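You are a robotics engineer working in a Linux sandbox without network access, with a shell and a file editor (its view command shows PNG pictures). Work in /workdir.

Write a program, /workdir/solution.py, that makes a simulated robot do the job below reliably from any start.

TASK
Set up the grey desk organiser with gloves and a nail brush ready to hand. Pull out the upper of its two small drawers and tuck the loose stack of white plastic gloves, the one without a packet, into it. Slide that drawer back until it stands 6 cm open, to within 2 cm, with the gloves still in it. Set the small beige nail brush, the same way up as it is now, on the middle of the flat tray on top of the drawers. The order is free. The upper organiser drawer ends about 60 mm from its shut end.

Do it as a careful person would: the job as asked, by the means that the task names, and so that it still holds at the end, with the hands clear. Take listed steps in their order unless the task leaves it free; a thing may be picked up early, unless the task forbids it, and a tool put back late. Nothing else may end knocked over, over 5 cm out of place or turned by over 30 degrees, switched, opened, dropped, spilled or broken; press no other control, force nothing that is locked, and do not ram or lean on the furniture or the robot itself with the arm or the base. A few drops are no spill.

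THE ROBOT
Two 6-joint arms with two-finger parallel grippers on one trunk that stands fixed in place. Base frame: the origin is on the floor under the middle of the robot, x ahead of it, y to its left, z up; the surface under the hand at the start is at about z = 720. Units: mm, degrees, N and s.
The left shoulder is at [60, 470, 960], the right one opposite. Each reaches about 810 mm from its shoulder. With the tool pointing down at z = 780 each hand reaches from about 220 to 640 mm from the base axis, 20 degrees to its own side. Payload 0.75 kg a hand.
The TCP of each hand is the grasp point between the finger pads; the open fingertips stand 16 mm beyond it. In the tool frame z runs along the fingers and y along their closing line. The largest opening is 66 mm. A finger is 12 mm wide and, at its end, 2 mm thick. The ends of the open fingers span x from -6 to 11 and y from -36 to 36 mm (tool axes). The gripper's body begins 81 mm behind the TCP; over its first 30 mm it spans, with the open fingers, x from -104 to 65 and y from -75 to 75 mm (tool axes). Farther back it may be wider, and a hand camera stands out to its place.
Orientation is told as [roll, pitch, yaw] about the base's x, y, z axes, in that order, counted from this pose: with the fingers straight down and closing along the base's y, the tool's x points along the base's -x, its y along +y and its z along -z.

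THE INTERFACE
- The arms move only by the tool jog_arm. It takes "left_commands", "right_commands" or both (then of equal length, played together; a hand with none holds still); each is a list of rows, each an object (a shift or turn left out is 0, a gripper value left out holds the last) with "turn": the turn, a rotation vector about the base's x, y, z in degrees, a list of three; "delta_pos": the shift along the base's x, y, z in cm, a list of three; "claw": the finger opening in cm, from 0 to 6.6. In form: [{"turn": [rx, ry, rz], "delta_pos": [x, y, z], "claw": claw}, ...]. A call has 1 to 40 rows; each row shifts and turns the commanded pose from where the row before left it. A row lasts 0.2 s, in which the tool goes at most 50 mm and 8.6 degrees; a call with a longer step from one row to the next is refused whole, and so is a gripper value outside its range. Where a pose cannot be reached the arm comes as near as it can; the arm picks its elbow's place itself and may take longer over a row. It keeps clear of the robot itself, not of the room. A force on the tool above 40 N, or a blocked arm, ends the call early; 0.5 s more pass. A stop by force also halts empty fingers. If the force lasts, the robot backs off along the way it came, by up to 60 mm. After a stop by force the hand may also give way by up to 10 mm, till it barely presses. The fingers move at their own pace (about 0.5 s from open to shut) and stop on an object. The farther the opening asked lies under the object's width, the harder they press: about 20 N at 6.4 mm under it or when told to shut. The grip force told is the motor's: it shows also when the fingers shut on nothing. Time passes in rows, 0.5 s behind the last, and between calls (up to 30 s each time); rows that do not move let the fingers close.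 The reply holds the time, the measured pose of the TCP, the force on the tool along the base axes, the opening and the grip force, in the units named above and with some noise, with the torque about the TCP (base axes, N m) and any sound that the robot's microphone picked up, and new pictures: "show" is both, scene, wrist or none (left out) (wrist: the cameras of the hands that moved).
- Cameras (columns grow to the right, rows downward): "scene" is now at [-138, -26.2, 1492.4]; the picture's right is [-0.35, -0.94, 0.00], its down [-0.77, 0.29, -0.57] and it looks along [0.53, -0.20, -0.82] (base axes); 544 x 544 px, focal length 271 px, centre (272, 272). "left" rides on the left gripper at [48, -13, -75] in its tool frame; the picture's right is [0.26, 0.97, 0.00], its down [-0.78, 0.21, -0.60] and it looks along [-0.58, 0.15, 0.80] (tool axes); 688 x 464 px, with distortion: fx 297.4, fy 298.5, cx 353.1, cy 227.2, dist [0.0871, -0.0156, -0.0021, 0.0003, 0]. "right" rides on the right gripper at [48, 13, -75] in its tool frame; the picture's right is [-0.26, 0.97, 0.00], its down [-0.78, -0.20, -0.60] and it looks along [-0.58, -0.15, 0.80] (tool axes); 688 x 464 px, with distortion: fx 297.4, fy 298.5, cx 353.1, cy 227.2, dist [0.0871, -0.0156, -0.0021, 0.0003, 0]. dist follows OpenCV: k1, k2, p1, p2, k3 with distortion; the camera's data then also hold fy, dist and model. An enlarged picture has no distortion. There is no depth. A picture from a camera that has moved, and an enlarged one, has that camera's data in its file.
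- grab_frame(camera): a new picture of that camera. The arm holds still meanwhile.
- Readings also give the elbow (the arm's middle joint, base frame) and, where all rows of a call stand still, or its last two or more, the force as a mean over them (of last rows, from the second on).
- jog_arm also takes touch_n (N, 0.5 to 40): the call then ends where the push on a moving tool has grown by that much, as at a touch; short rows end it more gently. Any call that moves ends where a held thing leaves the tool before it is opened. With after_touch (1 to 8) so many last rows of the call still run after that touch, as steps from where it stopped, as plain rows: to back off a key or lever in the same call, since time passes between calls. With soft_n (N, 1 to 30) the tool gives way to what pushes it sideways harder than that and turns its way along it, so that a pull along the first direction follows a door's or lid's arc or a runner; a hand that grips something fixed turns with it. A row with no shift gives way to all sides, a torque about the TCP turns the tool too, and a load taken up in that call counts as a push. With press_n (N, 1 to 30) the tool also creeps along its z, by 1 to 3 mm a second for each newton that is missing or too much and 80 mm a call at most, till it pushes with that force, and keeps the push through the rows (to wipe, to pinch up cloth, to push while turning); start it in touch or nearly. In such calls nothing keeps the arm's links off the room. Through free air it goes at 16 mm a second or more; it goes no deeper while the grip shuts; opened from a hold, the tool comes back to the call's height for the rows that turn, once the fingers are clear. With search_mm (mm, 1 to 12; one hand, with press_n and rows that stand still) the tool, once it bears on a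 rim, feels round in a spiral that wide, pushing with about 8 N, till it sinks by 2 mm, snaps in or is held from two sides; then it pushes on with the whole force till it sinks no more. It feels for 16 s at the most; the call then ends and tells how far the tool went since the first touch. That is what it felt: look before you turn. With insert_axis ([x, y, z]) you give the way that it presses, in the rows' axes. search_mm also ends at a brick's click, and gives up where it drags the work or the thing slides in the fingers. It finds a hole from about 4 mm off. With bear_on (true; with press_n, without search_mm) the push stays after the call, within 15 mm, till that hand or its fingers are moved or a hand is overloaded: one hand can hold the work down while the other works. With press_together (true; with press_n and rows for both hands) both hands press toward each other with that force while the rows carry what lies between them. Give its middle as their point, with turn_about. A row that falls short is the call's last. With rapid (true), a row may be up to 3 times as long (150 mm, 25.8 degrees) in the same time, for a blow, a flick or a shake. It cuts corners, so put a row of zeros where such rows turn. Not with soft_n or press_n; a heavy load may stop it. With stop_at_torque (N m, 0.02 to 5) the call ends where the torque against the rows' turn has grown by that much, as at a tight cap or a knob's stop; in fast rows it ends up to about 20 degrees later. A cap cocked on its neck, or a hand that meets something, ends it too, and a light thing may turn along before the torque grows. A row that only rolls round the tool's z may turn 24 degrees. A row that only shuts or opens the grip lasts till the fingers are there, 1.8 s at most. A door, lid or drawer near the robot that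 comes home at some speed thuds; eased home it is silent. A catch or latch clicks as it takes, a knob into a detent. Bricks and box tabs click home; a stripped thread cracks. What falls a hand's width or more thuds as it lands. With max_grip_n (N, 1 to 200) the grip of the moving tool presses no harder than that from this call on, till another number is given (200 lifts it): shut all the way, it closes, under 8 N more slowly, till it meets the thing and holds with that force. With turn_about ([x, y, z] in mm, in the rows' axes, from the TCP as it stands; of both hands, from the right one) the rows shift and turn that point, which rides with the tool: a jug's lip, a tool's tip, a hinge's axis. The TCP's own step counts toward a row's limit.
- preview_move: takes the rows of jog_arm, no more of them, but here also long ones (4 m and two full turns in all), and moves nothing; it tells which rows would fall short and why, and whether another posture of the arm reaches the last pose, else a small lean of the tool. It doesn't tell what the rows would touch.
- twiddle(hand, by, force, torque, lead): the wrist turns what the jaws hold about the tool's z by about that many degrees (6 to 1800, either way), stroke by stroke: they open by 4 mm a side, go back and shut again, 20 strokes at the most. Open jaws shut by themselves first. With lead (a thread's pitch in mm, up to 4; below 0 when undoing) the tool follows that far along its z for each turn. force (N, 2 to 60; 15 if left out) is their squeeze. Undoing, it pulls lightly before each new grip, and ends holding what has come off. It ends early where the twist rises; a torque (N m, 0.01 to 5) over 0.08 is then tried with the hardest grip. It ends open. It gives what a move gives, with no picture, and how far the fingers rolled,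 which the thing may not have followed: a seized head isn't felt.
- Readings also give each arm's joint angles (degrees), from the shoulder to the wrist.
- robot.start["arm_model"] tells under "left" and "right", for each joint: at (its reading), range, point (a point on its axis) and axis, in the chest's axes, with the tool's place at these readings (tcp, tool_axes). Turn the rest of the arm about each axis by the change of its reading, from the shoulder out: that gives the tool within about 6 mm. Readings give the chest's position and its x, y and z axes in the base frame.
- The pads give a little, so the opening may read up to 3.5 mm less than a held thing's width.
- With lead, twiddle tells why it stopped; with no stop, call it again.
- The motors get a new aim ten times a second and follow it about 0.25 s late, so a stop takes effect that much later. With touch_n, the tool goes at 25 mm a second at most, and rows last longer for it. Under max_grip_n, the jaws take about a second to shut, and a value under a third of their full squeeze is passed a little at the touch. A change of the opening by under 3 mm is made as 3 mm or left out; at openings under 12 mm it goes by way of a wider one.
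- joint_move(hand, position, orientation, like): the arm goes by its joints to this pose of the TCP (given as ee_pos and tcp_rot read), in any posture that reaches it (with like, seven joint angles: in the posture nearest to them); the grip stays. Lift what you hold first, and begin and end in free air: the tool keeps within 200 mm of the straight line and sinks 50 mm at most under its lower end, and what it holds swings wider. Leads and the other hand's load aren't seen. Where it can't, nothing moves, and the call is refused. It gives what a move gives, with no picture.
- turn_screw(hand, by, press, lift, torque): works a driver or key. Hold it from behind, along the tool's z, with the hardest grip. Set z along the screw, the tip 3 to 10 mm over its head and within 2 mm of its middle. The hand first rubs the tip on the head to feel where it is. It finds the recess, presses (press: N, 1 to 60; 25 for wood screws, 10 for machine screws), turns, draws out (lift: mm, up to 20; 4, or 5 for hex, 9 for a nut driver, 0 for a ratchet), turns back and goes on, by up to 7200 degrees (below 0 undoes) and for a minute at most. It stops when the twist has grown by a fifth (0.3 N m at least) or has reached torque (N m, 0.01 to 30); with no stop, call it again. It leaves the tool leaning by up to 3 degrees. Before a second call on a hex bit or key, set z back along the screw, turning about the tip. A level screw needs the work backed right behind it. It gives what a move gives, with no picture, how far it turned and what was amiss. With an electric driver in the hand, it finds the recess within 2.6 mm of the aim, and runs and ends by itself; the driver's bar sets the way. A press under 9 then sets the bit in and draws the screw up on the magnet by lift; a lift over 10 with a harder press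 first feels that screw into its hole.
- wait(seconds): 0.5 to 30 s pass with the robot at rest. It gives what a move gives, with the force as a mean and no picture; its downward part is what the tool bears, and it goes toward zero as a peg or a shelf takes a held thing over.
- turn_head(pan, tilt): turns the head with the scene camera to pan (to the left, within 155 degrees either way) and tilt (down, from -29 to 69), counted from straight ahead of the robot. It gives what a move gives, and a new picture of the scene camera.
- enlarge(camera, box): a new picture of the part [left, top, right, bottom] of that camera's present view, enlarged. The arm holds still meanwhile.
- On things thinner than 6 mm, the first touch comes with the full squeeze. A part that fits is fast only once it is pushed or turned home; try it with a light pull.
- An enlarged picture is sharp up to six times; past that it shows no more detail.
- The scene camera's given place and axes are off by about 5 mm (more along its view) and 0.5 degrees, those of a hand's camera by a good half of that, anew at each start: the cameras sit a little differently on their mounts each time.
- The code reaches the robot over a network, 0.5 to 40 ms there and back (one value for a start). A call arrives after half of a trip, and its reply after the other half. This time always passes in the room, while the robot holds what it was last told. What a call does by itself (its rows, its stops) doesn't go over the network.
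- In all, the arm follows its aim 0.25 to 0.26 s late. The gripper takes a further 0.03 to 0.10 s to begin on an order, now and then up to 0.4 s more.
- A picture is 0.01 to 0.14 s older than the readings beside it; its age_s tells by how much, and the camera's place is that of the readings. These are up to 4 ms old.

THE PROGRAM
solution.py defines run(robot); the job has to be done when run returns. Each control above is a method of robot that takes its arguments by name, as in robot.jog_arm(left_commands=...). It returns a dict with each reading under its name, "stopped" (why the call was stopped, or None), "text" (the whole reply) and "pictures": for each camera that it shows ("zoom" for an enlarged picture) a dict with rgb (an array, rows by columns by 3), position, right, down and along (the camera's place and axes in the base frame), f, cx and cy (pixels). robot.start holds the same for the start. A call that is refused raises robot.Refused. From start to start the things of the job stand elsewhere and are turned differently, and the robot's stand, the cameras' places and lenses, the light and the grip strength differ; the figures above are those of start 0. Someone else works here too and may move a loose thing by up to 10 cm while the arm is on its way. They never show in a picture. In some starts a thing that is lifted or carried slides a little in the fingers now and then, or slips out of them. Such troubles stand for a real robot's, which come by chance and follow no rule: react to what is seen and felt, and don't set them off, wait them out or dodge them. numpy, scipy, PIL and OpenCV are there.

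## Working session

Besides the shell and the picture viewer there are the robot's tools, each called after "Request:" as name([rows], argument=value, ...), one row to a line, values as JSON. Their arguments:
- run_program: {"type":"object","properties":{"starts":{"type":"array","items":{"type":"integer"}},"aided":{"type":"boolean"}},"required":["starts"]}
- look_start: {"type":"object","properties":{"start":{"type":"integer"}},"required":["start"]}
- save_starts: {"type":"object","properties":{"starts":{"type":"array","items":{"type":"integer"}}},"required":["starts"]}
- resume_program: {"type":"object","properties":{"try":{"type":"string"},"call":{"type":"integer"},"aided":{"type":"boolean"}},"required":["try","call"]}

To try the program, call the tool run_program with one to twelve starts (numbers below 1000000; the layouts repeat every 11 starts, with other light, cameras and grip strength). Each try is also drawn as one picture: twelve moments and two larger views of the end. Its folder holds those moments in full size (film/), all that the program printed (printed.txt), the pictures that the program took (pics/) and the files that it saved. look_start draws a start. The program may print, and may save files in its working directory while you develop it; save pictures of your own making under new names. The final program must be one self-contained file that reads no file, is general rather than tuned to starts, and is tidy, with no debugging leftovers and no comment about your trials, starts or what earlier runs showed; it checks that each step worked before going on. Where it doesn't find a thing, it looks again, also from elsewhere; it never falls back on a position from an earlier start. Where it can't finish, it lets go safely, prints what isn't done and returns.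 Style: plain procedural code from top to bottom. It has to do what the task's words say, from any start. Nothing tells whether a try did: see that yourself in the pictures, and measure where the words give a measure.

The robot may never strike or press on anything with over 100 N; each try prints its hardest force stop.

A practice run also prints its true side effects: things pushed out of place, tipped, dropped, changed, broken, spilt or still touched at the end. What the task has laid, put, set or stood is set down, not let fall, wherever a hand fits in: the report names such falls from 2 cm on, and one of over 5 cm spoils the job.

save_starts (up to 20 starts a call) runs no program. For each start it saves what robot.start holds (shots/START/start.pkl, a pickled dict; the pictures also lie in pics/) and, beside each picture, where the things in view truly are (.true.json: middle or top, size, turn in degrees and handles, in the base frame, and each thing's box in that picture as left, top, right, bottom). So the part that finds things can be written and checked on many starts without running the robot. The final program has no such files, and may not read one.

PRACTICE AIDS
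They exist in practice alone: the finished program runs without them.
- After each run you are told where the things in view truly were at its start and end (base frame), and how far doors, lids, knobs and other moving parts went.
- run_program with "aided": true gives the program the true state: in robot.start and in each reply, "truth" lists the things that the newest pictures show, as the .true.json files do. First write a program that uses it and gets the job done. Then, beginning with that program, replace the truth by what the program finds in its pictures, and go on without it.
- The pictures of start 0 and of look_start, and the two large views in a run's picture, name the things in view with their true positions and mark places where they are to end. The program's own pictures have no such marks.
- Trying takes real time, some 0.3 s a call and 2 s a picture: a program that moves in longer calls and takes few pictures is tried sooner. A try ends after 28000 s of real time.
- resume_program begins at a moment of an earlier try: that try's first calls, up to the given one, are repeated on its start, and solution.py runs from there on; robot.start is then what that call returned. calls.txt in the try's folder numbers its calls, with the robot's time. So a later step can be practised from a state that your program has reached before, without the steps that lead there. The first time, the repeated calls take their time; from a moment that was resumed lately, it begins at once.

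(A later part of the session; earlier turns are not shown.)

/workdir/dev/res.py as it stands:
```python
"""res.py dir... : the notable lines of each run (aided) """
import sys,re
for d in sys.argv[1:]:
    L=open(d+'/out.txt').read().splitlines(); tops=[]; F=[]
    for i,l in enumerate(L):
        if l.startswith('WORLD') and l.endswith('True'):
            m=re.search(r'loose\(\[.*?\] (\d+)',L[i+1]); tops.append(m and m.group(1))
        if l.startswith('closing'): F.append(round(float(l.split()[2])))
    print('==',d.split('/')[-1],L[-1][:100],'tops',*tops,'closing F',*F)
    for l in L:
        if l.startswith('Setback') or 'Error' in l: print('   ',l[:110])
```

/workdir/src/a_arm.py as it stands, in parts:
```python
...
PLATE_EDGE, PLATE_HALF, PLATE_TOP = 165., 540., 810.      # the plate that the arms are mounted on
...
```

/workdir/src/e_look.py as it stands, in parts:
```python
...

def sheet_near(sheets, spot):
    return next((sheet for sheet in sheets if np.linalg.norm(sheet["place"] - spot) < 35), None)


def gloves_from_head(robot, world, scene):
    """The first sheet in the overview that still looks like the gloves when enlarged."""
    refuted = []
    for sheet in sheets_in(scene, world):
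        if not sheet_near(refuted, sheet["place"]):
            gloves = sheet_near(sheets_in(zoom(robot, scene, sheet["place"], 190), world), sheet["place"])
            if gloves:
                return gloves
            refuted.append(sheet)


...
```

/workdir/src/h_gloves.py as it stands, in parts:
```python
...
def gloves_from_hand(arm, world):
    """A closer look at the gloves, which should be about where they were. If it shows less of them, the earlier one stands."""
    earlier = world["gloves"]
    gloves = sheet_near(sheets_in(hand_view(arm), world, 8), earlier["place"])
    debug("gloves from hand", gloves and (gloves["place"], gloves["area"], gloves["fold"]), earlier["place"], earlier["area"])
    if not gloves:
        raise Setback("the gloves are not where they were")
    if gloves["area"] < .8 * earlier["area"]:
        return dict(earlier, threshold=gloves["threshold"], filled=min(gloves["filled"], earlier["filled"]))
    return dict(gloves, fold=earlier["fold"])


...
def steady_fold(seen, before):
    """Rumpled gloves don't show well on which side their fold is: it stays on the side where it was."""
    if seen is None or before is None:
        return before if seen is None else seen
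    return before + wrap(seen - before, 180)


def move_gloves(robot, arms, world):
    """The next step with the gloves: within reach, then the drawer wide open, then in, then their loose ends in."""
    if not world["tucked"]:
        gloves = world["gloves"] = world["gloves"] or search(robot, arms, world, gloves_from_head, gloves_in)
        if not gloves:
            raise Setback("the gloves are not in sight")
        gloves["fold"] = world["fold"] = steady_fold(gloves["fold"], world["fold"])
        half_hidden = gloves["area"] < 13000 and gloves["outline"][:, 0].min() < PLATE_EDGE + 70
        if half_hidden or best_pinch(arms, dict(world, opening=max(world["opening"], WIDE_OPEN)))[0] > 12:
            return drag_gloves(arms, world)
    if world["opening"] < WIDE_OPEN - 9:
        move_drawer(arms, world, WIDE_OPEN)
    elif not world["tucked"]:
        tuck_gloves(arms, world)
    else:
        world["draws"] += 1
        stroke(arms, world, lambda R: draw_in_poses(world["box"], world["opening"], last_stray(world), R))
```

```bash
cd /workdir && python - <<'EOF'
def sub(path, old, new):
    s=open(path).read(); assert s.count(old)==1,(path,old,s.count(old)); open(path,'w').write(s.replace(old,new))
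sub('src/e_look.py','''def sheet_near(sheets, spot):
    return next((sheet for sheet in sheets if np.linalg.norm(sheet["place"] - spot) < 35), None)''','''def sheet_near(sheets, spot, within):
    return next((sheet for sheet in sheets if np.linalg.norm(sheet["place"] - spot) < within), None)''')
sub('src/e_look.py','if not sheet_near(refuted, sheet["place"]):','if not sheet_near(refuted, sheet["place"], 20):')
sub('src/e_look.py','world), sheet["place"])\n','world), sheet["place"], 90)\n')
sub('src/h_gloves.py','earlier["place"])\n    debug','earlier["place"], 35)\n    debug')
sub('src/h_gloves.py','''        gloves["fold"] = world["fold"] = steady_fold(gloves["fold"], world["fold"])
        half_hidden = gloves["area"] < 13000 and gloves["outline"][:, 0].min() < PLATE_EDGE + 70
''','''        half_hidden = gloves["area"] < 13000 and gloves["outline"][:, 0].min() < PLATE_EDGE + 70
        if not half_hidden:
            gloves["fold"] = world["fold"] = steady_fold(gloves["fold"], world["fold"])
''')
EOF
sed -n 200,225p src/h_gloves.py; cat src/a_arm.py
```

```text
def steady_fold(seen, before):
    """Rumpled gloves don't show well on which side their fold is: it stays on the side where it was."""
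    if seen is None or before is None:
        return before if seen is None else seen
    return before + wrap(seen - before, 180)


def move_gloves(robot, arms, world):
    """The next step with the gloves: within reach, then the drawer wide open, then in, then their loose ends in."""
    if not world["tucked"]:
        gloves = world["gloves"] = world["gloves"] or search(robot, arms, world, gloves_from_head, gloves_in)
        if not gloves:
            raise Setback("the gloves are not in sight")
        half_hidden = gloves["area"] < 13000 and gloves["outline"][:, 0].min() < PLATE_EDGE + 70
        if not half_hidden:
            gloves["fold"] = world["fold"] = steady_fold(gloves["fold"], world["fold"])
        if half_hidden or best_pinch(arms, dict(world, opening=max(world["opening"], WIDE_OPEN)))[0] > 12:
            return drag_gloves(arms, world)
    if world["opening"] < WIDE_OPEN - 9:
        move_drawer(arms, world, WIDE_OPEN)
    elif not world["tucked"]:
        tuck_gloves(arms, world)
    else:
        world["draws"] += 1
        stroke(arms, world, lambda R: draw_in_poses(world["box"], world["opening"], last_stray(world), R))
import cv2
import numpy as np
from scipy.ndimage import map_coordinates
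from scipy.optimize import least_squares
from scipy.spatial.transform import Rotation

HANDS = ("left", "right")
SIDE = {"left": -1, "right": 1}
SHOULDER = {"left": np.array([60., 470., 960.]), "right": np.array([60., -470., 960.])}
UPPER_ARM, FOREARM, WRIST_TO_TCP = np.array([60., 0., 300.]), 300., 199.7
TOOL_DOWN = np.diag([-1., 1., -1.])
WRIST_TO_TOOL = np.array([[0., 0., 1.], [0., 1., 0.], [-1., 0., 0.]])
FINGERTIP = np.array([4.6, 0., 14.])      # in the tool frame
OPEN = 66.
TABLE = 720.
PLATE_EDGE, PLATE_HALF, PLATE_TOP = 165., 540., 810.      # the plate that the arms are mounted on
UP = np.array([0., 0., 1.])

# A joint rests off its aim by its give under gravity, plus or minus its friction (degrees).
GIVE = np.array([0., -.2, -.12, -.57, -.28, 0.])
FRICTION = np.array([.15, .5, .38, .17, .24, .08])
LOAD_FRICTION = np.array([0., .095, 0., 0., 0., 0.])


class Setback(Exception):
    """A step did not work; it may be tried again after a new look."""


# ---------------------------------------------------------------- geometry

def unit(v):
    return v / np.linalg.norm(v, axis=-1, keepdims=True)


def wrap(angle, period=360.):
    return (angle + period / 2) % period - period / 2


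def rot_x(angle):
    c, s = np.cos(np.radians(angle)), np.sin(np.radians(angle))
    return np.array([[1, 0, 0], [0, c, -s], [0, s, c]])


def rot_y(angle):
    c, s = np.cos(np.radians(angle)), np.sin(np.radians(angle))
    return np.array([[c, 0, s], [0, 1, 0], [-s, 0, c]])


def rot_z(angle):
    c, s = np.cos(np.radians(angle)), np.sin(np.radians(angle))
    return np.array([[c, -s, 0], [s, c, 0], [0, 0, 1]])


def from_vector(turn):
    return Rotation.from_rotvec(turn, degrees=True).as_matrix()


def to_vector(matrix):
    return Rotation.from_matrix(matrix).as_rotvec(degrees=True)


def bearing(v):
    return np.degrees(np.arctan2(v[1], v[0]))


def tool_axes(heading, lean, roll=0.):
    """Fingers pointing down, then swung up by lean toward heading, and rolled about themselves."""
    return rot_z(heading) @ rot_y(-lean) @ TOOL_DOWN @ rot_z(roll)


# ---------------------------------------------------------------- kinematics

def arm_links(hand, q):
    """Elbow, wrist, tool axes and joint axes at the joint angles q."""
    side = SIDE[hand]
    waist = rot_z(side * q[0])
    elbow = SHOULDER[hand] + waist @ rot_y(q[1]) @ UPPER_ARM
    fore = waist @ rot_y(q[1] + q[2] - 90)
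    rolled = fore @ rot_x(side * q[3])
    R = rolled @ rot_y(q[4]) @ WRIST_TO_TOOL @ rot_z(side * q[5])
    axes = np.array([side * UP, waist[:, 1], waist[:, 1], side * fore[:, 0], rolled[:, 1], side * R[:, 2]])
    return elbow, elbow + FOREARM * fore[:, 0], R, axes


def forward(hand, q):
    _, wrist, R, _ = arm_links(hand, q)
    return wrist + WRIST_TO_TCP * R[:, 2], R


def inverse(hand, p, R):
    """Both wrist postures that reach a pose; none where it is out of reach."""
    side = SIDE[hand]
    wrist = p - WRIST_TO_TCP * R[:, 2] - SHOULDER[hand]
    upper = np.linalg.norm(UPPER_ARM)
    c = (wrist @ wrist - upper ** 2 - FOREARM ** 2) / (2 * upper * FOREARM)
    if abs(c) >= 1:
        return []
    bend, crank = np.arccos(c), np.arctan2(UPPER_ARM[0], UPPER_ARM[2])
    lift = np.arctan2(np.hypot(*wrist[:2]), wrist[2]) - np.arctan2(FOREARM * np.sin(bend), upper + FOREARM * c)
    waist, shoulder, elbow = bearing(wrist), np.degrees(lift - crank), np.degrees(bend + crank)
    M = (rot_z(waist) @ rot_y(shoulder + elbow - 90)).T @ R
    postures = []
    for flip in (1, -1):
        pitch = flip * np.degrees(np.arccos(np.clip(M[0, 2], -1, 1)))
        roll = np.degrees(np.arctan2(flip * M[1, 2], -flip * M[2, 2]))
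        spin = bearing(((rot_x(roll) @ rot_y(pitch) @ WRIST_TO_TOOL).T @ M)[:, 0])
        postures.append(np.array([side * waist, shoulder, elbow, side * roll, pitch, side * spin]))
    return postures


def nearest_posture(hand, p, R, near):
    postures = [near + wrap(q - near) for q in inverse(hand, p, R)]
    return min(postures, key=lambda q: np.abs(q - near).sum()) if postures else None


def gravity_torques(hand, q):
    elbow, wrist, R, axes = arm_links(hand, q)
    shoulder = SHOULDER[hand]
    pivots = np.array([shoulder, shoulder, elbow, wrist, wrist, wrist])
    torques = np.zeros(6)
    for centre, mass, joints in (((shoulder + elbow) / 2, .8, 2), ((elbow + wrist) / 2, .7, 3), (wrist + 100 * R[:, 2], .8, 6)):
        torques[:joints] += mass * (np.cross(centre - pivots, -UP) * axes).sum(1)[:joints] / 100
    return torques


def sag_and_friction(arm, q):
    torques = gravity_torques(arm["hand"], q)
    return GIVE * torques, FRICTION + LOAD_FRICTION * np.abs(torques)


# ---------------------------------------------------------------- moving the arms

def read_pose(reply, hand):
    R = Rotation.from_euler("xyz", reply[hand + "_tcp_rot"], degrees=True).as_matrix() @ TOOL_DOWN
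    return np.array(reply[hand + "_ee_pos"], float), R


def take_readings(arm, reply):
    hand = arm["hand"]
    rough = np.delete(np.array(reply[hand + "_joint angles"], float), 2)
    exact = nearest_posture(hand, *read_pose(reply, hand), rough)
    arm["q"] = exact if exact is not None and np.abs(exact - rough).max() < 1 else rough
    arm["width"] = reply[hand + "_gripper_width"]
    arm["force"] = np.array(reply[hand + "_wrist_force"], float)


def forget_calibration(arm):
    arm.update(sightings=[], offsets=np.zeros(6), shift=np.zeros(3), lens=nominal_lens_place(arm["hand"]), lens_axes=nominal_lens_axes(arm["hand"]))


def new_arm(robot, hand):
    arm = dict(robot=robot, hand=hand, aim=read_pose(robot.start, hand), load=0., way_out=None, way_back=None, goal=None, failed=[])
    forget_calibration(arm)
    take_readings(arm, robot.start)
    return arm


def true_pose(arm, q=None):
    """Where the tool really is at the read joint angles, by the calibration."""
    p, R = forward(arm["hand"], (arm["q"] if q is None else q) + arm["offsets"])
    return p + arm["shift"], R


def joints_for(arm, p, R, near):
    """The joint readings at which the tool really is at this pose."""
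    q = nearest_posture(arm["hand"], p - arm["shift"], R, near + arm["offsets"])
    return None if q is None else q - arm["offsets"]


def straight_way(arm, start, p, R, step, turn_step=6.):
    """Joint angles along the straight line from the joint angles start to a pose; None where it leaves the reach."""
    p0, R0 = true_pose(arm, start)
    turn = to_vector(R @ R0.T)
    count = int(max(1, np.ceil(np.linalg.norm(p - p0) / step), np.ceil(np.linalg.norm(turn) / turn_step)))
    way = [start]
    for t in np.arange(1, count + 1) / count:
        way.append(joints_for(arm, p0 + t * (p - p0), from_vector(t * turn) @ R0, way[-1]))
        if way[-1] is None:
            return None
    return way[1:]


def check_stop(arm, reply):
    if reply["stopped"]:
        arm["aim"] = read_pose(reply, arm["hand"])
        raise Setback("the %s arm was stopped: %s" % (arm["hand"], reply["stopped"]))


def send(arm, rows, **options):
    reply = arm["robot"].jog_arm(**{arm["hand"] + "_commands": rows}, **options)
    take_readings(arm, reply)
    check_stop(arm, reply)
    return reply


def rows_to(arm, q):
    """Rows that take the commanded pose to the joint angles q."""
    p, R = forward(arm["hand"], q)
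    shift, turn = p - arm["aim"][0], to_vector(R @ arm["aim"][1].T)
    count = int(max(1, np.ceil(np.linalg.norm(shift) / 48), np.ceil(np.linalg.norm(turn) / 8.4)))
    arm["aim"] = (p, R)
    return [{"delta_pos": (shift / count / 10).tolist(), "turn": (turn / count).tolist()} for _ in range(count)]


def follow(arm, way, **options):
    """Lead the joints along a way, aiming ahead of each by its sag and friction."""
    q = arm["q"]
    sag, friction = sag_and_friction(arm, q)
    aim = nearest_posture(arm["hand"], *arm["aim"], q)
    lead = np.zeros(6) if aim is None else np.clip((aim - q - sag) / friction, -2.5, 2.5)
    moving = np.abs(way[-1] - q) > 1.5
    if moving.any():
        lead = np.where(moving, np.clip(lead, -1, 1), lead)
    rows = []
    for goal in way:
        pull = np.clip((goal - q) / .08, -2, 2)
        lead = np.where(pull > 0, np.maximum(lead, np.minimum(lead + pull, 1)), np.minimum(lead, np.maximum(lead + pull, -1)))
        sag, friction = sag_and_friction(arm, goal)
        rows += rows_to(arm, goal + sag + lead * friction)
        q = goal
    for first in range(0, len(rows), 40):
        send(arm, rows[first:first + 40], **options)


def glide(arm, p, R=None, step=25., **options):
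    """Move the tool in a straight line, step mm a row."""
    R = true_pose(arm)[1] if R is None else R
    way = straight_way(arm, arm["q"], np.asarray(p, float), R, step)
    if way is None:
        raise Setback("a pose is out of the %s arm's reach" % arm["hand"])
    follow(arm, way, **options)


def reach(arm, p, R, step=25., within=1.5, tries=4):
    """Glide through free air and correct until the fingertips are there. Returns how far off they are."""
    for _ in range(tries):
        glide(arm, p, R, step)
        now, axes = true_pose(arm)
        miss = np.linalg.norm(now + axes @ FINGERTIP - p - R @ FINGERTIP)
        if miss < within:
            break
    return miss


def nudge(arm, height):
    arm["aim"] = arm["aim"][0] + height * UP, arm["aim"][1]
    send(arm, [{"delta_pos": [0, 0, height / 10]}])


def press_down(arm, p, R, force):
    """Lower the tool, which should touch at about the pose p, R, till it presses with this force. Returns the reading for no press."""
    glide(arm, p + 22 * UP, R, 10)
    glide(arm, p + 13 * UP, R, 3)
    free = arm["force"][2]
    glide(arm, p + 3 * UP, R, 3)
    lowest = arm["aim"][0][2] - 30
    while arm["force"][2] - free < force:
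        debug("press", (true_pose(arm)[0] - p)[2], arm["force"][2] - free)
        if arm["aim"][0][2] < lowest:
            raise Setback("the %s hand found nothing to bear on" % arm["hand"])
        nudge(arm, -np.clip((force + free - arm["force"][2]) / 3, 1.2, 2.5))
    debug("pressed", (true_pose(arm)[0] - p)[2], arm["force"][2] - free)
    return free


def swing(arm, q):
    """Go by the joints, through free air, to the joint angles q."""
    sag, friction = sag_and_friction(arm, q)
    aim = q + sag + friction * np.clip(q - arm["q"], -1, 1)
    p, R = forward(arm["hand"], aim)
    angles = Rotation.from_matrix(R @ TOOL_DOWN).as_euler("xyz", degrees=True)
    reply = arm["robot"].joint_move(hand=arm["hand"], position=p.tolist(), orientation=angles.tolist(), like=np.insert(aim, 2, 0).tolist())
    take_readings(arm, reply)
    arm["aim"] = (p, R)
    check_stop(arm, reply)


def grip(arm, opening, **options):
    send(arm, [{"claw": opening / 10}, {}], **options)
```

Request:
run_program(starts=[1120,1131,1142,1112,1114,1117,1118,1121,1125,1128], aided=true)

```text
start 1120: the program ran to its end; ended at 262 s after 193 calls; force stops 0; side effects: none; picture: runs/056_start1120/film.png
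truly, at the start (base frame, mm): upper organiser drawer middle [545.0, 44.0, 789.0], slid to 0.0 (shut 0.0, open 145.0); loose stack of plastic gloves middle [279.0, -293.0, 723.0], its own corners [[222.0, -226.0, 722.0], [219.0, -359.0, 723.0], [359.0, -349.0, 723.0], [339.0, -218.0, 722.0]], 100% lying open; nail brush middle [269.0, 247.0, 737.0], turned 175.0 degrees; top tray of the organiser top [550.0, 44.0, 826.0], turned -90.0 degrees; desk organiser middle [550.0, -44.0, 776.0], turned -90.0 degrees; packet of large gloves middle [461.0, 392.0, 723.0], its own corners [[348.0, 299.0, 721.0], [463.0, 305.0, 720.0], [463.0, 480.0, 720.0], [349.0, 484.0, 726.0]], 75% lying open; lower organiser drawer middle [545.0, 44.0, 739.0], slid to 0.0 (shut 0.0, open 145.0)
truly, at the end (base frame, mm): upper organiser drawer middle [483.0, 44.0, 789.0], slid to 64.6 (shut 0.0, open 145.0); loose stack of plastic gloves middle [461.0, 61.0, 793.0], its own corners [[429.0, 48.0, 782.0], [413.0, 20.0, 782.0], [545.0, 49.0, 788.0], [516.0, 46.0, 782.0]], 58% lying open; upper drawer top [484.0, 44.0, 778.0], turned -90.0 degrees; nail brush middle [550.0, 46.0, 843.0], turned -14.0 degrees; top tray of the organiser top [553.0, 44.0, 826.0], turned -90.0 degrees
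truly, parts that move: upper organiser drawer slides from 0 (shut) to 145 (open) mm: 0 at the start, 0 to 145 on the way, 64.6 at the end; lower organiser drawer slides from 0 (shut) to 145 (open) mm: 0 at the start, 0 to 0.3 on the way, 0.3 at the end

start 1131: the program ran to its end; ended at 269 s after 196 calls; force stops 0; side effects: none; picture: runs/056_start1131/film.png
truly, at the start (base frame, mm): upper organiser drawer middle [545.0, 44.0, 789.0], slid to 0.0 (shut 0.0, open 145.0); loose stack of plastic gloves middle [279.0, -293.0, 723.0], its own corners [[222.0, -226.0, 722.0], [220.0, -359.0, 723.0], [359.0, -349.0, 723.0], [339.0, -218.0, 722.0]], 100% lying open; nail brush middle [269.0, 247.0, 737.0], turned 175.0 degrees; top tray of the organiser top [550.0, 44.0, 826.0], turned -90.0 degrees; desk organiser middle [550.0, -44.0, 776.0], turned -90.0 degrees; lower organiser drawer middle [545.0, 44.0, 739.0], slid to 0.0 (shut 0.0, open 145.0); packet of large gloves middle [461.0, 392.0, 723.0], its own corners [[347.0, 300.0, 721.0], [463.0, 305.0, 720.0], [463.0, 480.0, 720.0], [349.0, 484.0, 726.0]], 75% lying open
truly, at the end (base frame, mm): upper organiser drawer middle [486.0, 44.0, 789.0], slid to 60.0 (shut 0.0, open 145.0); loose stack of plastic gloves middle [467.0, 52.0, 789.0], its own corners [[421.0, -1.0, 782.0], [409.0, 20.0, 786.0], [544.0, 32.0, 785.0], [537.0, 7.0, 783.0]], 82% lying open; upper drawer top [487.0, 44.0, 778.0], turned -90.0 degrees; nail brush middle [551.0, 43.0, 843.0], turned -12.0 degrees; top tray of the organiser top [551.0, 44.0, 826.0], turned -90.0 degrees
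truly, parts that move: upper organiser drawer slides from 0 (shut) to 145 (open) mm: 0 at the start, 0 to 143.9 on the way, 60 at the end; lower organiser drawer slides from 0 (shut) to 145 (open) mm: 0 at the start, 0 to 0.2 on the way, 0.2 at the end

start 1142: the program ran to its end; ended at 262 s after 188 calls; force stops 0; side effects: none; picture: runs/056_start1142/film.png
truly, at the start (base frame, mm): upper organiser drawer middle [545.0, 44.0, 789.0], slid to 0.0 (shut 0.0, open 145.0); loose stack of plastic gloves middle [279.0, -293.0, 723.0], its own corners [[222.0, -226.0, 722.0], [219.0, -359.0, 723.0], [359.0, -349.0, 723.0], [339.0, -218.0, 722.0]], 100% lying open; nail brush middle [269.0, 247.0, 737.0], turned 175.0 degrees; top tray of the organiser top [550.0, 44.0, 826.0], turned -90.0 degrees; lower organiser drawer middle [545.0, 44.0, 739.0], slid to 0.0 (shut 0.0, open 145.0); desk organiser middle [550.0, -44.0, 776.0], turned -90.0 degrees; packet of large gloves middle [461.0, 392.0, 723.0], its own corners [[348.0, 299.0, 721.0], [463.0, 305.0, 720.0], [463.0, 480.0, 720.0], [349.0, 484.0, 726.0]], 75% lying open
truly, at the end (base frame, mm): upper organiser drawer middle [485.0, 44.0, 789.0], slid to 62.7 (shut 0.0, open 145.0); loose stack of plastic gloves middle [460.0, 54.0, 791.0], its own corners [[401.0, 36.0, 781.0], [412.0, 3.0, 782.0], [543.0, 35.0, 782.0], [517.0, 27.0, 782.0]], 68% lying open; upper drawer top [486.0, 44.0, 778.0], turned -90.0 degrees; nail brush middle [553.0, 44.0, 843.0], turned -13.0 degrees; top tray of the organiser top [552.0, 44.0, 826.0], turned -90.0 degrees
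truly, parts that move: upper organiser drawer slides from 0 (shut) to 145 (open) mm: 0 at the start, 0 to 145 on the way, 62.7 at the end; lower organiser drawer slides from 0 (shut) to 145 (open) mm: 0 at the start, 0 to 0 on the way, 0 at the end

start 1112: the program ran to its end; ended at 315 s after 236 calls; force stops 0; side effects: none; picture: runs/056_start1112/film.png
truly, at the start (base frame, mm): upper organiser drawer middle [642.0, 138.0, 789.0], slid to 0.0 (shut 0.0, open 145.0); loose stack of plastic gloves middle [329.0, -143.0, 723.0], its own corners [[272.0, -76.0, 722.0], [270.0, -209.0, 723.0], [409.0, -199.0, 723.0], [389.0, -68.0, 722.0]], 100% lying open; nail brush middle [365.0, 195.0, 737.0], turned -160.0 degrees; top tray of the organiser top [647.0, 138.0, 826.0], turned -90.0 degrees; packet of large gloves middle [511.0, 542.0, 723.0], its own corners [[397.0, 450.0, 721.0], [513.0, 455.0, 720.0], [513.0, 630.0, 720.0], [399.0, 634.0, 726.0]], 75% lying open
truly, at the end (base frame, mm): upper organiser drawer middle [575.0, 139.0, 789.0], slid to 65.7 (shut 0.0, open 145.0); loose stack of plastic gloves middle [552.0, 148.0, 790.0], its own corners [[496.0, 135.0, 782.0], [507.0, 95.0, 783.0], [633.0, 140.0, 782.0], [613.0, 135.0, 782.0]], 71% lying open; upper drawer top [576.0, 139.0, 778.0], turned -91.0 degrees; nail brush middle [643.0, 140.0, 843.0], turned -12.0 degrees; top tray of the organiser top [646.0, 139.0, 826.0], turned -91.0 degrees
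truly, parts that move: upper organiser drawer slides from 0 (shut) to 145 (open) mm: 0 at the start, 0 to 145 on the way, 65.7 at the end; lower organiser drawer slides from 0 (shut) to 145 (open) mm: 0 at the start, 0 to 0.1 on the way, 0.1 at the end

start 1114: the program ran to its end; ended at 273 s after 196 calls; force stops 0; side effects: none; picture: runs/056_start1114/film.png
truly, at the start (base frame, mm): upper organiser drawer middle [545.0, -15.0, 789.0], slid to 0.0 (shut 0.0, open 145.0); loose stack of plastic gloves middle [279.0, -393.0, 723.0], its own corners [[222.0, -326.0, 722.0], [220.0, -459.0, 723.0], [359.0, -449.0, 723.0], [339.0, -318.0, 722.0]], 100% lying open; nail brush middle [245.0, 206.0, 737.0], turned -19.0 degrees; top tray of the organiser top [550.0, -15.0, 826.0], turned -90.0 degrees; desk organiser middle [550.0, -103.0, 776.0], turned -90.0 degrees; lower organiser drawer middle [545.0, -15.0, 739.0], slid to 0.0 (shut 0.0, open 145.0); packet of large gloves middle [461.0, 292.0, 723.0], its own corners [[347.0, 200.0, 721.0], [463.0, 205.0, 720.0], [463.0, 380.0, 720.0], [349.0, 384.0, 726.0]], 75% lying open
truly, at the end (base frame, mm): upper organiser drawer middle [487.0, -15.0, 789.0], slid to 59.7 (shut 0.0, open 145.0); loose stack of plastic gloves middle [471.0, -5.0, 790.0], its own corners [[437.0, -34.0, 782.0], [406.0, -27.0, 787.0], [539.0, -39.0, 785.0], [532.0, -55.0, 782.0]], 76% lying open; upper drawer top [488.0, -15.0, 778.0], turned -90.0 degrees; nail brush middle [554.0, -18.0, 843.0], turned 156.0 degrees; top tray of the organiser top [552.0, -15.0, 826.0], turned -90.0 degrees
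truly, parts that move: upper organiser drawer slides from 0 (shut) to 145 (open) mm: 0 at the start, 0 to 145 on the way, 59.7 at the end; lower organiser drawer slides from 0 (shut) to 145 (open) mm: 0 at the start, 0 to 0.3 on the way, 0.3 at the end

start 1117: the program ran to its end; ended at 908 s after 687 calls; force stops 0; side effects: none; picture: runs/056_start1117/film.png
truly, at the start (base frame, mm): upper organiser drawer middle [578.0, -525.0, 789.0], slid to 0.0 (shut 0.0, open 145.0); nail brush middle [426.0, -303.0, 737.0], turned 138.0 degrees; top tray of the organiser top [582.0, -528.0, 826.0], turned -135.0 degrees; desk organiser middle [520.0, -590.0, 776.0], turned -135.0 degrees; lower organiser drawer middle [578.0, -525.0, 739.0], slid to 0.0 (shut 0.0, open 145.0)
truly, at the end (base frame, mm): upper organiser drawer middle [538.0, -485.0, 789.0], slid to 57.2 (shut 0.0, open 145.0); loose stack of plastic gloves middle [132.0, -475.0, 723.0], its own corners [[139.0, -388.0, 722.0], [43.0, -479.0, 723.0], [149.0, -571.0, 723.0], [227.0, -465.0, 722.0]], 100% lying open; upper drawer top [539.0, -486.0, 778.0], turned -135.0 degrees; nail brush middle [581.0, -527.0, 843.0], turned 135.0 degrees; top tray of the organiser top [582.0, -529.0, 826.0], turned -135.0 degrees
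truly, parts that move: upper organiser drawer slides from 0 (shut) to 145 (open) mm: 0 at the start, 0 to 143.6 on the way, 57.2 at the end; lower organiser drawer slides from 0 (shut) to 145 (open) mm: 0 at the start, 0 to 0.1 on the way, 0.1 at the end

start 1118: the program ran to its end; ended at 315 s after 240 calls; force stops 0; side effects: none; picture: runs/056_start1118/film.png
truly, at the start (base frame, mm): upper organiser drawer middle [651.0, 138.0, 789.0], slid to 0.0 (shut 0.0, open 145.0); loose stack of plastic gloves middle [329.0, -143.0, 723.0], its own corners [[272.0, -76.0, 722.0], [270.0, -209.0, 723.0], [409.0, -199.0, 723.0], [389.0, -68.0, 722.0]], 100% lying open; nail brush middle [581.0, 253.0, 737.0], turned 22.0 degrees; top tray of the organiser top [656.0, 138.0, 826.0], turned -90.0 degrees; desk organiser middle [656.0, 50.0, 776.0], turned -90.0 degrees; lower organiser drawer middle [651.0, 138.0, 739.0], slid to 0.0 (shut 0.0, open 145.0)
truly, at the end (base frame, mm): upper organiser drawer middle [590.0, 139.0, 789.0], slid to 63.5 (shut 0.0, open 145.0); loose stack of plastic gloves middle [565.0, 149.0, 792.0], its own corners [[525.0, 133.0, 782.0], [521.0, 95.0, 782.0], [648.0, 132.0, 782.0], [612.0, 181.0, 782.0]], 68% lying open; upper drawer top [591.0, 139.0, 778.0], turned -91.0 degrees; nail brush middle [660.0, 138.0, 843.0], turned 0.0 degrees; top tray of the organiser top [658.0, 138.0, 826.0], turned -91.0 degrees
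truly, parts that move: upper organiser drawer slides from 0 (shut) to 145 (open) mm: 0 at the start, 0 to 145 on the way, 63.5 at the end; lower organiser drawer slides from 0 (shut) to 145 (open) mm: 0 at the start, 0 to 0.3 on the way, 0.2 at the end

start 1121: the program ran to its end; ended at 233 s after 172 calls; force stops 0; side effects: none; picture: runs/056_start1121/film.png
truly, at the start (base frame, mm): upper organiser drawer middle [545.0, -17.0, 789.0], slid to 0.0 (shut 0.0, open 145.0); loose stack of plastic gloves middle [279.0, -343.0, 723.0], its own corners [[222.0, -276.0, 722.0], [220.0, -409.0, 723.0], [359.0, -399.0, 723.0], [339.0, -268.0, 722.0]], 100% lying open; nail brush middle [240.0, 20.0, 737.0], turned 154.0 degrees; top tray of the organiser top [550.0, -17.0, 826.0], turned -90.0 degrees; lower organiser drawer middle [545.0, -17.0, 739.0], slid to 0.0 (shut 0.0, open 145.0); desk organiser middle [550.0, -105.0, 776.0], turned -90.0 degrees; packet of large gloves middle [461.0, 342.0, 723.0], its own corners [[347.0, 250.0, 721.0], [463.0, 255.0, 720.0], [463.0, 430.0, 720.0], [349.0, 434.0, 726.0]], 75% lying open
truly, at the end (base frame, mm): upper organiser drawer middle [487.0, -18.0, 789.0], slid to 60.1 (shut 0.0, open 145.0); loose stack of plastic gloves middle [472.0, -2.0, 791.0], its own corners [[415.0, 26.0, 782.0], [403.0, -24.0, 783.0], [542.0, -42.0, 782.0], [532.0, 26.0, 782.0]], 60% lying open; upper drawer top [488.0, -18.0, 778.0], turned -90.0 degrees; nail brush middle [551.0, -17.0, 843.0], turned 12.0 degrees; top tray of the organiser top [552.0, -18.0, 826.0], turned -90.0 degrees
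truly, parts that move: upper organiser drawer slides from 0 (shut) to 145 (open) mm: 0 at the start, 0 to 145 on the way, 60.1 at the end; lower organiser drawer slides from 0 (shut) to 145 (open) mm: 0 at the start, 0 to 0.1 on the way, 0.1 at the end

start 1125: the program ran to its end; ended at 253 s after 188 calls; force stops 0; side effects: none; picture: runs/056_start1125/film.png
truly, at the start (base frame, mm): upper organiser drawer middle [545.0, -15.0, 789.0], slid to 0.0 (shut 0.0, open 145.0); loose stack of plastic gloves middle [279.0, -393.0, 723.0], its own corners [[222.0, -326.0, 722.0], [219.0, -459.0, 723.0], [359.0, -449.0, 723.0], [339.0, -318.0, 722.0]], 100% lying open; nail brush middle [245.0, 206.0, 737.0], turned -19.0 degrees; top tray of the organiser top [550.0, -15.0, 826.0], turned -90.0 degrees; packet of large gloves middle [461.0, 292.0, 723.0], its own corners [[348.0, 199.0, 721.0], [463.0, 205.0, 720.0], [463.0, 380.0, 720.0], [349.0, 384.0, 726.0]], 75% lying open; lower organiser drawer middle [545.0, -15.0, 739.0], slid to 0.0 (shut 0.0, open 145.0); desk organiser middle [550.0, -103.0, 776.0], turned -90.0 degrees
truly, at the end (base frame, mm): upper organiser drawer middle [485.0, -15.0, 789.0], slid to 61.4 (shut 0.0, open 145.0); loose stack of plastic gloves middle [474.0, -5.0, 791.0], its own corners [[419.0, -56.0, 782.0], [403.0, -10.0, 790.0], [538.0, -38.0, 788.0], [535.0, -52.0, 784.0]], 78% lying open; upper drawer top [486.0, -15.0, 778.0], turned -90.0 degrees; nail brush middle [553.0, -17.0, 843.0], turned 155.0 degrees; top tray of the organiser top [552.0, -16.0, 826.0], turned -90.0 degrees
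truly, parts that move: upper organiser drawer slides from 0 (shut) to 145 (open) mm: 0 at the start, 0 to 144.7 on the way, 61.4 at the end; lower organiser drawer slides from 0 (shut) to 145 (open) mm: 0 at the start, 0 to 0.2 on the way, 0.2 at the end

start 1128: the program ran to its end; ended at 432 s after 333 calls; force stops 0; side effects: none; picture: runs/056_start1128/film.png
truly, at the start (base frame, mm): upper organiser drawer middle [578.0, -525.0, 789.0], slid to 0.0 (shut 0.0, open 145.0); nail brush middle [426.0, -303.0, 737.0], turned 138.0 degrees; top tray of the organiser top [582.0, -528.0, 826.0], turned -135.0 degrees; desk organiser middle [520.0, -590.0, 776.0], turned -135.0 degrees; lower organiser drawer middle [578.0, -525.0, 739.0], slid to 0.0 (shut 0.0, open 145.0)
truly, at the end (base frame, mm): upper organiser drawer middle [539.0, -480.0, 789.0], slid to 60.0 (shut 0.0, open 145.0); loose stack of plastic gloves middle [533.0, -463.0, 792.0], its own corners [[532.0, -415.0, 782.0], [459.0, -444.0, 783.0], [542.0, -547.0, 790.0], [607.0, -487.0, 793.0]], 79% lying open; upper drawer top [540.0, -481.0, 778.0], turned -137.0 degrees; nail brush middle [582.0, -525.0, 843.0], turned 133.0 degrees; top tray of the organiser top [584.0, -528.0, 826.0], turned -137.0 degrees
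truly, parts that move: upper organiser drawer slides from 0 (shut) to 145 (open) mm: 0 at the start, 0 to 145 on the way, 60 at the end; lower organiser drawer slides from 0 (shut) to 145 (open) mm: 0 at the start, 0 to 0.2 on the way, 0.2 at the end
```

```bash
cd /workdir; python dev/res.py runs/056_* | cut -c1-200; python dev/pinchstats.py runs/056_* ; grep -v -E "^(fit|calibrated|press |organiser share|    T|    t)" runs/056_start1117/out.txt | cut -c1-200 | head -60
```

```text
== 056_start1112 Done. tops 812 812 closing F 8 8
== 056_start1114 Done. tops 817 817 closing F 13
== 056_start1117 Not done: the gloves are not in the upper drawer. tops closing F
    Setback: the right arm was stopped: stopped in row 6 (right hand): the held thing left the tool; the commanded
    Setback: the gloves have been moved
    Setback: the gloves have been moved
    Setback: the gloves have been moved
    Setback: the gloves have been moved
    Setback: the gloves have been moved
    Setback: the gloves have been moved
    Setback: the gloves have been moved
    Setback: the gloves have been moved
    Setback: the gloves have been moved
    Setback: the gloves have been moved
    Setback: the gloves have been moved
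    Setback: the gloves have been moved
    Setback: the gloves have been moved
    Setback: the gloves have been moved
    Setback: no arm can get at the gloves
    Setback: the left hand's views of the organiser don't agree
    Setback: no arm can get at the gloves
    Setback: the left hand's views of the organiser don't agree
    Setback: the left hand's views of the organiser don't agree
    Setback: no arm can get at the gloves
    Setback: the left hand's views of the organiser don't agree
    Setback: the left hand's views of the organiser don't agree
    Setback: the left hand's views of the organiser don't agree
    Setback: the left hand's views of the organiser don't agree
    Setback: no arm can get at the gloves
    Setback: the left hand's views of the organiser don't agree
    Setback: the left hand's views of the organiser don't agree
== 056_start1118 Done. tops 818 816 closing F 8 6
== 056_start1120 Done. tops 823 823 closing F 5
== 056_start1121 Done. tops 814 814 closing F 8
== 056_start1125 Done. tops 822 822 closing F 11
== 056_start1128 Done. tops 820 819 closing F -1 2 13
    Setback: the gloves have been moved
    Setback: the gloves have been moved
    Setback: the gloves have been moved
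    Setback: the gloves have been moved
    Setback: the gloves have been moved
    Setback: the gloves have been moved
== 056_start1131 Done. tops 817 817 closing F 10
== 056_start1142 Done. tops 826 825 closing F 7
056_start1112 left [0.4,-0.05,-0.91] [0.13,0.99,0.] F[8] w 7.40 top 751 | w 7.40 hang 73 END top 812 low 782
056_start1114 right [-0.21,-0.,-0.98] [-0.02,1.,0.] F[13] w 9.80 top 743 | w 8.20 hang 84 END top 817 low 782
056_start1118 left [0.39,-0.12,-0.91] [0.3,0.95,0.] F[6] w 8.40 top 753 | w 8.20 hang 75 END top 818 low 782
056_start1120 right [0.4,-0.08,-0.91] [0.2,0.98,0.] F[5] w 5.80 top 746 | w 5.00 hang 99 END top 823 low 782
056_start1121 right [-0.21,-0.,-0.98] [-0.01,1.,0.] F[8] w 8.20 top 749 | w 8.00 hang 86 END top 814 low 782
056_start1125 right [-0.21,-0.,-0.98] [-0.02,1.,0.] F[11] w 7.50 top 755 | w 7.10 hang 84 END top 822 low 782
056_start1128 right [-0.18,0.11,-0.98] [-0.54,-0.84,0.] F[13] w 7.70 top 754 | w 7.50 hang 75 END top 820 low 782
056_start1131 right [0.4,-0.08,-0.91] [0.19,0.98,0.] F[10] w 4.90 top 746 | w 4.50 hang 96 END top 817 low 782
056_start1142 right [0.4,-0.08,-0.91] [0.2,0.98,0.] F[7] w 4.90 top 746 | w 4.70 hang 96 END top 826 low 781
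WORLD [530.9,-469.5,720.] -45.56 op 1.00 brush ([-181.2,48.4,0.] 138.82 0 0.95) gloves None False
brush plan 0.22 right [0.,0.,25.] [0.,0.,-1.] {place:[595.4,-535.2,826.] yaw:134.44 cost:0.00}
brush from hand {place:[441.1,-309.3,720.] yaw:137.92 roll:0 fit:0.98} {place:[438.6,-306.3,720.] yaw:138.82 roll:0 fit:0.95}
brush from hand {place:[441.4,-309.,720.] yaw:137.46 roll:0 fit:0.98} {place:[441.1,-309.3,720.] yaw:137.92 roll:0 fit:0.98}
gripped tip [443.3,-308.3,731.7] w 34.90 F [-5.3,-3.3,7.2] q [26.,32.,110.,-1.,35.,-111.]
in hand [1.1,1.5,4.2,-0.6] 0.96
Setback: the right arm was stopped: stopped in row 6 (right hand): the held thing left the tool; the commanded pose is now the measured one
WORLD [531.2,-469.7,720.] -45.72 op 1.00 brush ([-184.5,50.3,0.] 136.57 0 0.96) gloves None False
brush plan 0.27 right [0.,0.,25.] [-0.21,0.,-0.98] {place:[595.4,-535.5,826.] yaw:134.28 cost:0.00}
brush from hand {place:[441.2,-305.2,720.] yaw:135.72 roll:0 fit:0.97} {place:[438.4,-302.5,720.] yaw:136.57 roll:0 fit:0.96}
brush from hand {place:[441.4,-305.6,720.] yaw:135.29 roll:0 fit:0.97} {place:[441.2,-305.2,720.] yaw:135.72 roll:0 fit:0.97}
gripped tip [445.1,-308.3,731.3] w 34.90 F [-9.9,-5.3,5.3] q [32.,32.,113.,-21.,32.,-86.]
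in hand [-1.1,-1.7,0.4,-0.5] 0.99
level way 16
in hand [-1.6,2.1,0.5,-0.7] 0.99
pressed -1.94 5.20
down tip [599.2,-537.6,839.4] w 34.90 F [-2.8,0.3,10.] q [-3.,33.,84.,-10.,53.,-132.]
WORLD [531.5,-469.8,720.] -45.75 op 2.00 brush ([91.7,1.1,106.] 135.00 0 0.94) gloves None False
drag plan 6.26 right [217.7,-470.3,723.] [-0.48,0.13,-0.87] [0.26,0.97,0.] [133.2,68.2,-0.]
gloves from hand ([197.9,-483.,723.] 5803.78 None) [179.,-488.2,723.] 10976.15
gloves fill 41093 0.50 0.88
Setback: the gloves have been moved
WORLD [531.1,-469.4,720.] -45.64 op 1.00 brush ([92.,1.,106.] 135.06 0 0.94) gloves None False
drag plan 7.65 right [224.3,-469.7,723.] [-0.48,-0.13,-0.87] [-0.26,0.97,0.] [133.9,27.2,-0.]
gloves from hand ([198.6,-482.2,723.] 5523.47 None) [178.3,-487.2,723.] 11209.11
gloves fill 41981 0.59 0.88
Setback: the gloves have been moved
WORLD [531.4,-469.8,720.] -45.68 op 2.00 brush ([91.9,2.2,106.] 135.59 0 0.93) gloves None False
drag plan 8.87 right [217.3,-470.,723.] [-0.48,0.13,-0.87] [0.26,0.97,0.] [133.7,67.,-0.]
gloves from hand ([197.5,-482.8,723.] 5767.22 None) [178.6,-487.,723.] 11100.23
gloves fill 41273 0.53 0.88
Setback: the gloves have been moved
WORLD [530.7,-469.3,720.] -45.61 op 1.00 brush ([92.4,1.1,106.] 135.03 0 0.94) gloves None False
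drag plan 10.14 right [224.4,-470.,723.] [-0.48,-0.13,-0.87] [-0.26,0.97,0.] [133.8,27.2,-0.]
gloves from hand ([198.3,-482.4,723.] 5528.97 None) [178.6,-487.2,723.] 11085.35
gloves fill 41704 0.58 0.88
Setback: the gloves have been moved
WORLD [531.5,-469.7,720.] -45.86 op 2.00 brush ([91.6,1.3,106.] 135.00 0 0.94) gloves None False
drag plan 11.46 right [216.9,-469.8,723.] [-0.48,0.13,-0.87] [0.26,0.97,0.] [134.2,66.9,-0.]
gloves from hand ([198.,-482.4,723.] 5774.11 None) [178.3,-486.9,723.] 11184.04
gloves fill 42196 0.50 0.88
Setback: the gloves have been moved
WORLD [530.9,-469.5,720.] -45.52 op 1.00 brush ([92.7,2.,106.] 135.57 0 0.94) gloves None False
drag plan 12.63 right [224.4,-469.9,723.] [-0.48,-0.13,-0.87] [-0.26,0.97,0.] [133.8,27.1,-0.]
gloves from hand ([198.1,-482.2,723.] 5560.37 None) [178.6,-487.1,723.] 11177.93
gloves fill 41854 0.59 0.88
Setback: the gloves have been moved
WORLD [531.5,-469.7,720.] -45.78 op 2.00 brush ([92.,2.1,106.] 135.57 0 0.94) gloves None False
drag plan 13.93 right [217.,-470.1,723.] [-0.48,0.13,-0.87] [0.26,0.97,0.] [133.9,66.7,-0.]
gloves from hand ([198.,-482.8,723.] 5716.38 None) [178.2,-486.7,723.] 11323.00
gloves fill 41880 0.51 0.88
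Setback: the gloves have been moved
WORLD [530.9,-469.6,720.] -45.59 op 1.00 brush ([91.9,1.1,106.] 135.05 0 0.94) gloves None False
drag plan 15.07 right [224.7,-469.1,723.] [-0.48,-0.13,-0.87] [-0.26,0.97,0.] [133.4,27.,-0.]
gloves from hand ([198.2,-482.4,723.] 5525.24 None) [178.8,-487.,723.] 11109.84
gloves fill 42172 0.58 0.88
Setback: the gloves have been moved
WORLD [531.3,-469.7,720.] -45.67 op 1.00 brush ([91.7,2.,106.] 135.56 0 0.94) gloves None False
drag plan 16.28 right [217.6,-470.1,723.] [-0.48,0.13,-0.87] [0.26,0.97,0.] [132.9,67.5,-0.]
gloves from hand ([197.9,-482.6,723.] 5744.12 None) [178.5,-487.5,723.] 11201.81
```

```bash
cd /workdir && python - <<'EOF'
def sub(path, old, new):
    s=open(path).read(); assert s.count(old)==1,(path,old,s.count(old)); open(path,'w').write(s.replace(old,new))
sub('src/h_gloves.py','''    if gloves["area"] < .8 * earlier["area"]:
        return dict(earlier, threshold=gloves["threshold"], filled=min(gloves["filled"], earlier["filled"]))
    return dict(gloves, fold=earlier["fold"])
''','''    return dict(gloves, fold=earlier["fold"], place=(earlier if gloves["area"] < .8 * earlier["area"] else gloves)["place"])
''')
sub('src/h_gloves.py','If it shows less of them, the earlier one stands.','If it shows less of them, their earlier place stands.')
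EOF
for f in runs/0[3-5]*/out.txt; do s=${f%/out.txt}; s=${s##*start}; grep "gloves fill" $f | awk -v l=$((s%11)) -v f=$f '{printf "%.2f L%s %s\n", $4/$5, l, f}'; done | grep -v "056_start11[12][78]" | sort -n | head -20; grep -h "organiser share" runs/0[3-5]*/out.txt | awk '{print $4}' | sort -n | head -20 | tr '\n' ' '; grep -v -E "^(fit|calibrated|press |organiser share|    T|    t)" runs/056_start1128/out.txt | cut -c1-200 | sed -n 8,60p
```

```text
0.87 L9 runs/056_start1142/out.txt
0.92 L9 runs/055_start1109/out.txt
0.94 L1 runs/051_start1068/out.txt
0.96 L1 runs/033_start56/out.txt
0.96 L1 runs/037_start122/out.txt
0.96 L1 runs/056_start1112/out.txt
0.97 L6 runs/038_start138/out.txt
0.97 L6 runs/039_start138/out.txt
0.97 L6 runs/051_start1073/out.txt
0.97 L7 runs/034_start62/out.txt
0.98 L1 runs/033_start56/out.txt
0.98 L10 runs/037_start120/out.txt
0.98 L6 runs/038_start138/out.txt
0.98 L6 runs/038_start138/out.txt
0.98 L7 runs/037_start117/out.txt
0.99 L1 runs/035_start67/out.txt
0.99 L1 runs/037_start122/out.txt
0.99 L1 runs/055_start1101/out.txt
0.99 L10 runs/055_start1110/out.txt
0.99 L4 runs/051_start1071/out.txt
0.76 0.79 0.84 0.84 0.86 0.86 0.86 0.90 0.90 0.90 0.90 0.91 0.91 0.91 0.92 0.92 0.92 0.92 0.92 0.92 in hand [-0.07,-0.82,-0.27,-0.38] 0.99
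pressed -1.99 5.30
down tip [587.1,-522.2,835.5] w 35.00 F [5.4,-1.7,10.9] q [-6.,38.,73.,-0.,66.,-140.]
WORLD [521.7,-457.2,720.] -45.28 op 2.00 brush ([88.,0.4,106.] 135.61 0 0.90) gloves None False
drag plan 7.76 right [207.,-469.3,723.] [-0.5,0.,-0.87] [0.,1.,0.] [143.7,54.9,-0.]
gloves from hand ([189.8,-470.6,723.] 5551.83 None) [176.8,-474.9,723.] 8789.43
gloves fill 39362 0.59 0.80
Setback: the gloves have been moved
WORLD [521.3,-456.7,720.] -45.07 op 1.00 brush ([89.1,-1.7,106.] 134.84 0 0.91) gloves None False
drag plan 10.06 right [208.8,-468.3,723.] [-0.5,0.,-0.87] [0.,1.,0.] [142.5,52.7,-0.]
gloves from hand ([189.7,-470.6,723.] 5617.35 None) [179.8,-472.7,723.] 8067.91
gloves fill 37199 0.66 0.85
Setback: the gloves have been moved
WORLD [521.9,-457.4,720.] -45.34 op 2.00 brush ([88.,-1.5,106.] 134.83 0 0.91) gloves None False
drag plan 12.61 right [207.8,-469.9,723.] [-0.5,0.,-0.87] [0.,1.,0.] [143.1,55.1,-0.]
gloves from hand ([189.5,-470.6,723.] 5586.38 None) [178.4,-475.1,723.] 8469.23
gloves fill 39402 0.63 0.81
Setback: the gloves have been moved
WORLD [521.4,-457.,720.] -45.11 op 1.00 brush ([88.9,-1.6,106.] 134.88 0 0.91) gloves None False
drag plan 14.93 right [209.2,-467.9,723.] [-0.5,0.,-0.87] [0.,1.,0.] [142.4,91.5,-0.]
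gloves from hand ([189.4,-471.,723.] 5640.79 None) [180.4,-471.5,723.] 7964.41
gloves fill 36848 0.66 0.84
Setback: the gloves have been moved
WORLD [521.8,-457.4,720.] -45.11 op 2.00 brush ([88.,0.1,106.] 135.51 0 0.91) gloves None False
drag plan 17.50 right [207.8,-469.6,723.] [-0.5,0.,-0.87] [0.,1.,0.] [142.9,54.6,-0.]
gloves from hand ([189.7,-470.8,723.] 5588.01 None) [177.5,-474.6,723.] 8693.67
gloves fill 39878 0.62 0.80
Setback: the gloves have been moved
WORLD [521.1,-456.7,720.] -45.04 op 1.00 brush ([89.3,-1.7,106.] 134.92 0 0.90) gloves None False
drag plan 20.00 right [208.6,-468.4,723.] [-0.5,0.,-0.87] [0.,1.,0.] [142.7,91.9,-0.]
gloves from hand ([189.5,-470.6,723.] 5612.37 None) [179.2,-471.9,723.] 8204.63
gloves fill 38434 0.63 0.83
Setback: the gloves have been moved
WORLD [522.1,-457.5,720.] -45.32 op 2.00 brush ([88.,-1.5,106.] 134.78 0 0.91) gloves None False
drag plan 22.38 right [209.4,-468.6,723.] [-0.5,0.,-0.87] [0.,1.,0.] [142.3,92.,-0.]
gloves from hand ([189.4,-470.8,723.] 5646.07 None) [180.7,-472.,723.] 7944.92
gloves fill 36997 0.68 0.83
pressed 4.13 14.50
closing 18.00 -1.00 4.35
closing 2.70 1.80 4.34
pinched tip [209.9,-468.5,727.3] w 2.70 F [-3.2,2.2,8.8] q [-1.,26.,142.,-1.,39.,0.]
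dragged tip [352.7,-375.6,726.7] w 2.70 F [-9.8,-4.9,15.3] q [13.,38.,108.,7.,61.,8.]
WORLD [521.,-456.8,720.] -45.04 op 1.00 brush ([88.8,0.1,106.] 135.60 0 0.91) gloves ([297.3,-367.9,723.] 16616.40 -122.61) False
lip plan 0.76 right [0.98,-0.17,-0.03]
lip tip [520.8,-457.2,819.9] w 1.90 F [2.6,3.7,-0.4] q [29.,49.,110.,-96.,83.,70.]
pulled tip [483.9,-423.1,819.5] w 1.90 F [8.2,4.9,-12.7] q [37.,48.,113.,-88.,85.,72.]
WORLD [519.7,-458.6,720.] -44.77 op 48.00 brush ([89.1,-2.,106.] 135.05 0 0.91) gloves ([297.3,-367.9,723.] 16614.25 -122.60) False
stroke plan 0.43 right [0.,0.,-1.] [0.71,-0.7,0.]
slid tip [427.9,-367.8,808.7] w 0.00 F [14.9,2.3,-6.2] q [16.,17.,116.,-1.,44.,-119.]
WORLD [519.7,-458.8,720.] -44.69 op 144.00 brush ([88.4,-0.2,106.] 135.54 0 0.91) gloves ([297.2,-367.9,723.] 16636.79 -122.50) False
tuck plan 1.09 right [-0.18,0.11,-0.98] [-0.54,-0.84,0.] turn 12.19
gloves from hand ([285.5,-365.9,723.] 19051.16 -121.41) [297.2,-367.9,723.] 16636.79
gloves fill 63695 0.99 0.97
```

```bash
cd /workdir && cat dev/ends.py; python dev/ends.py runs/056_* runs/055_start1109 runs/055_start1106
```

```text
"""ends.py dir... : the last organiser zoom of each run, cropped"""
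import sys,glob,json,cv2,numpy as np
T=[]
for d in sys.argv[1:]:
    sc=sorted(glob.glob(d+'/pics/*_scene.png'))[-1]
    f=[z for z in sorted(glob.glob(d+'/pics/*_zoom.png')) if z>sc]
    im=cv2.imread(f[0] if f else sc); h,w=im.shape[:2]
    im=cv2.resize(im[int(h*.18):int(h*.82),int(w*.18):int(w*.66)],(258,344),interpolation=cv2.INTER_AREA)
    im=(255*(im/max(np.percentile(im,99.5),1)).clip(0,1)**.9).astype(np.uint8)
    cv2.putText(im,d.split('/')[-1],(3,14),0,.5,(0,255,255),1); T.append(im)
n=5 if len(T)<=10 else 6
while len(T)%n: T.append(0*T[0])
cv2.imwrite('/tmp/m.png',np.vstack([np.hstack(T[i:i+n]) for i in range(0,len(T),n)]))
```

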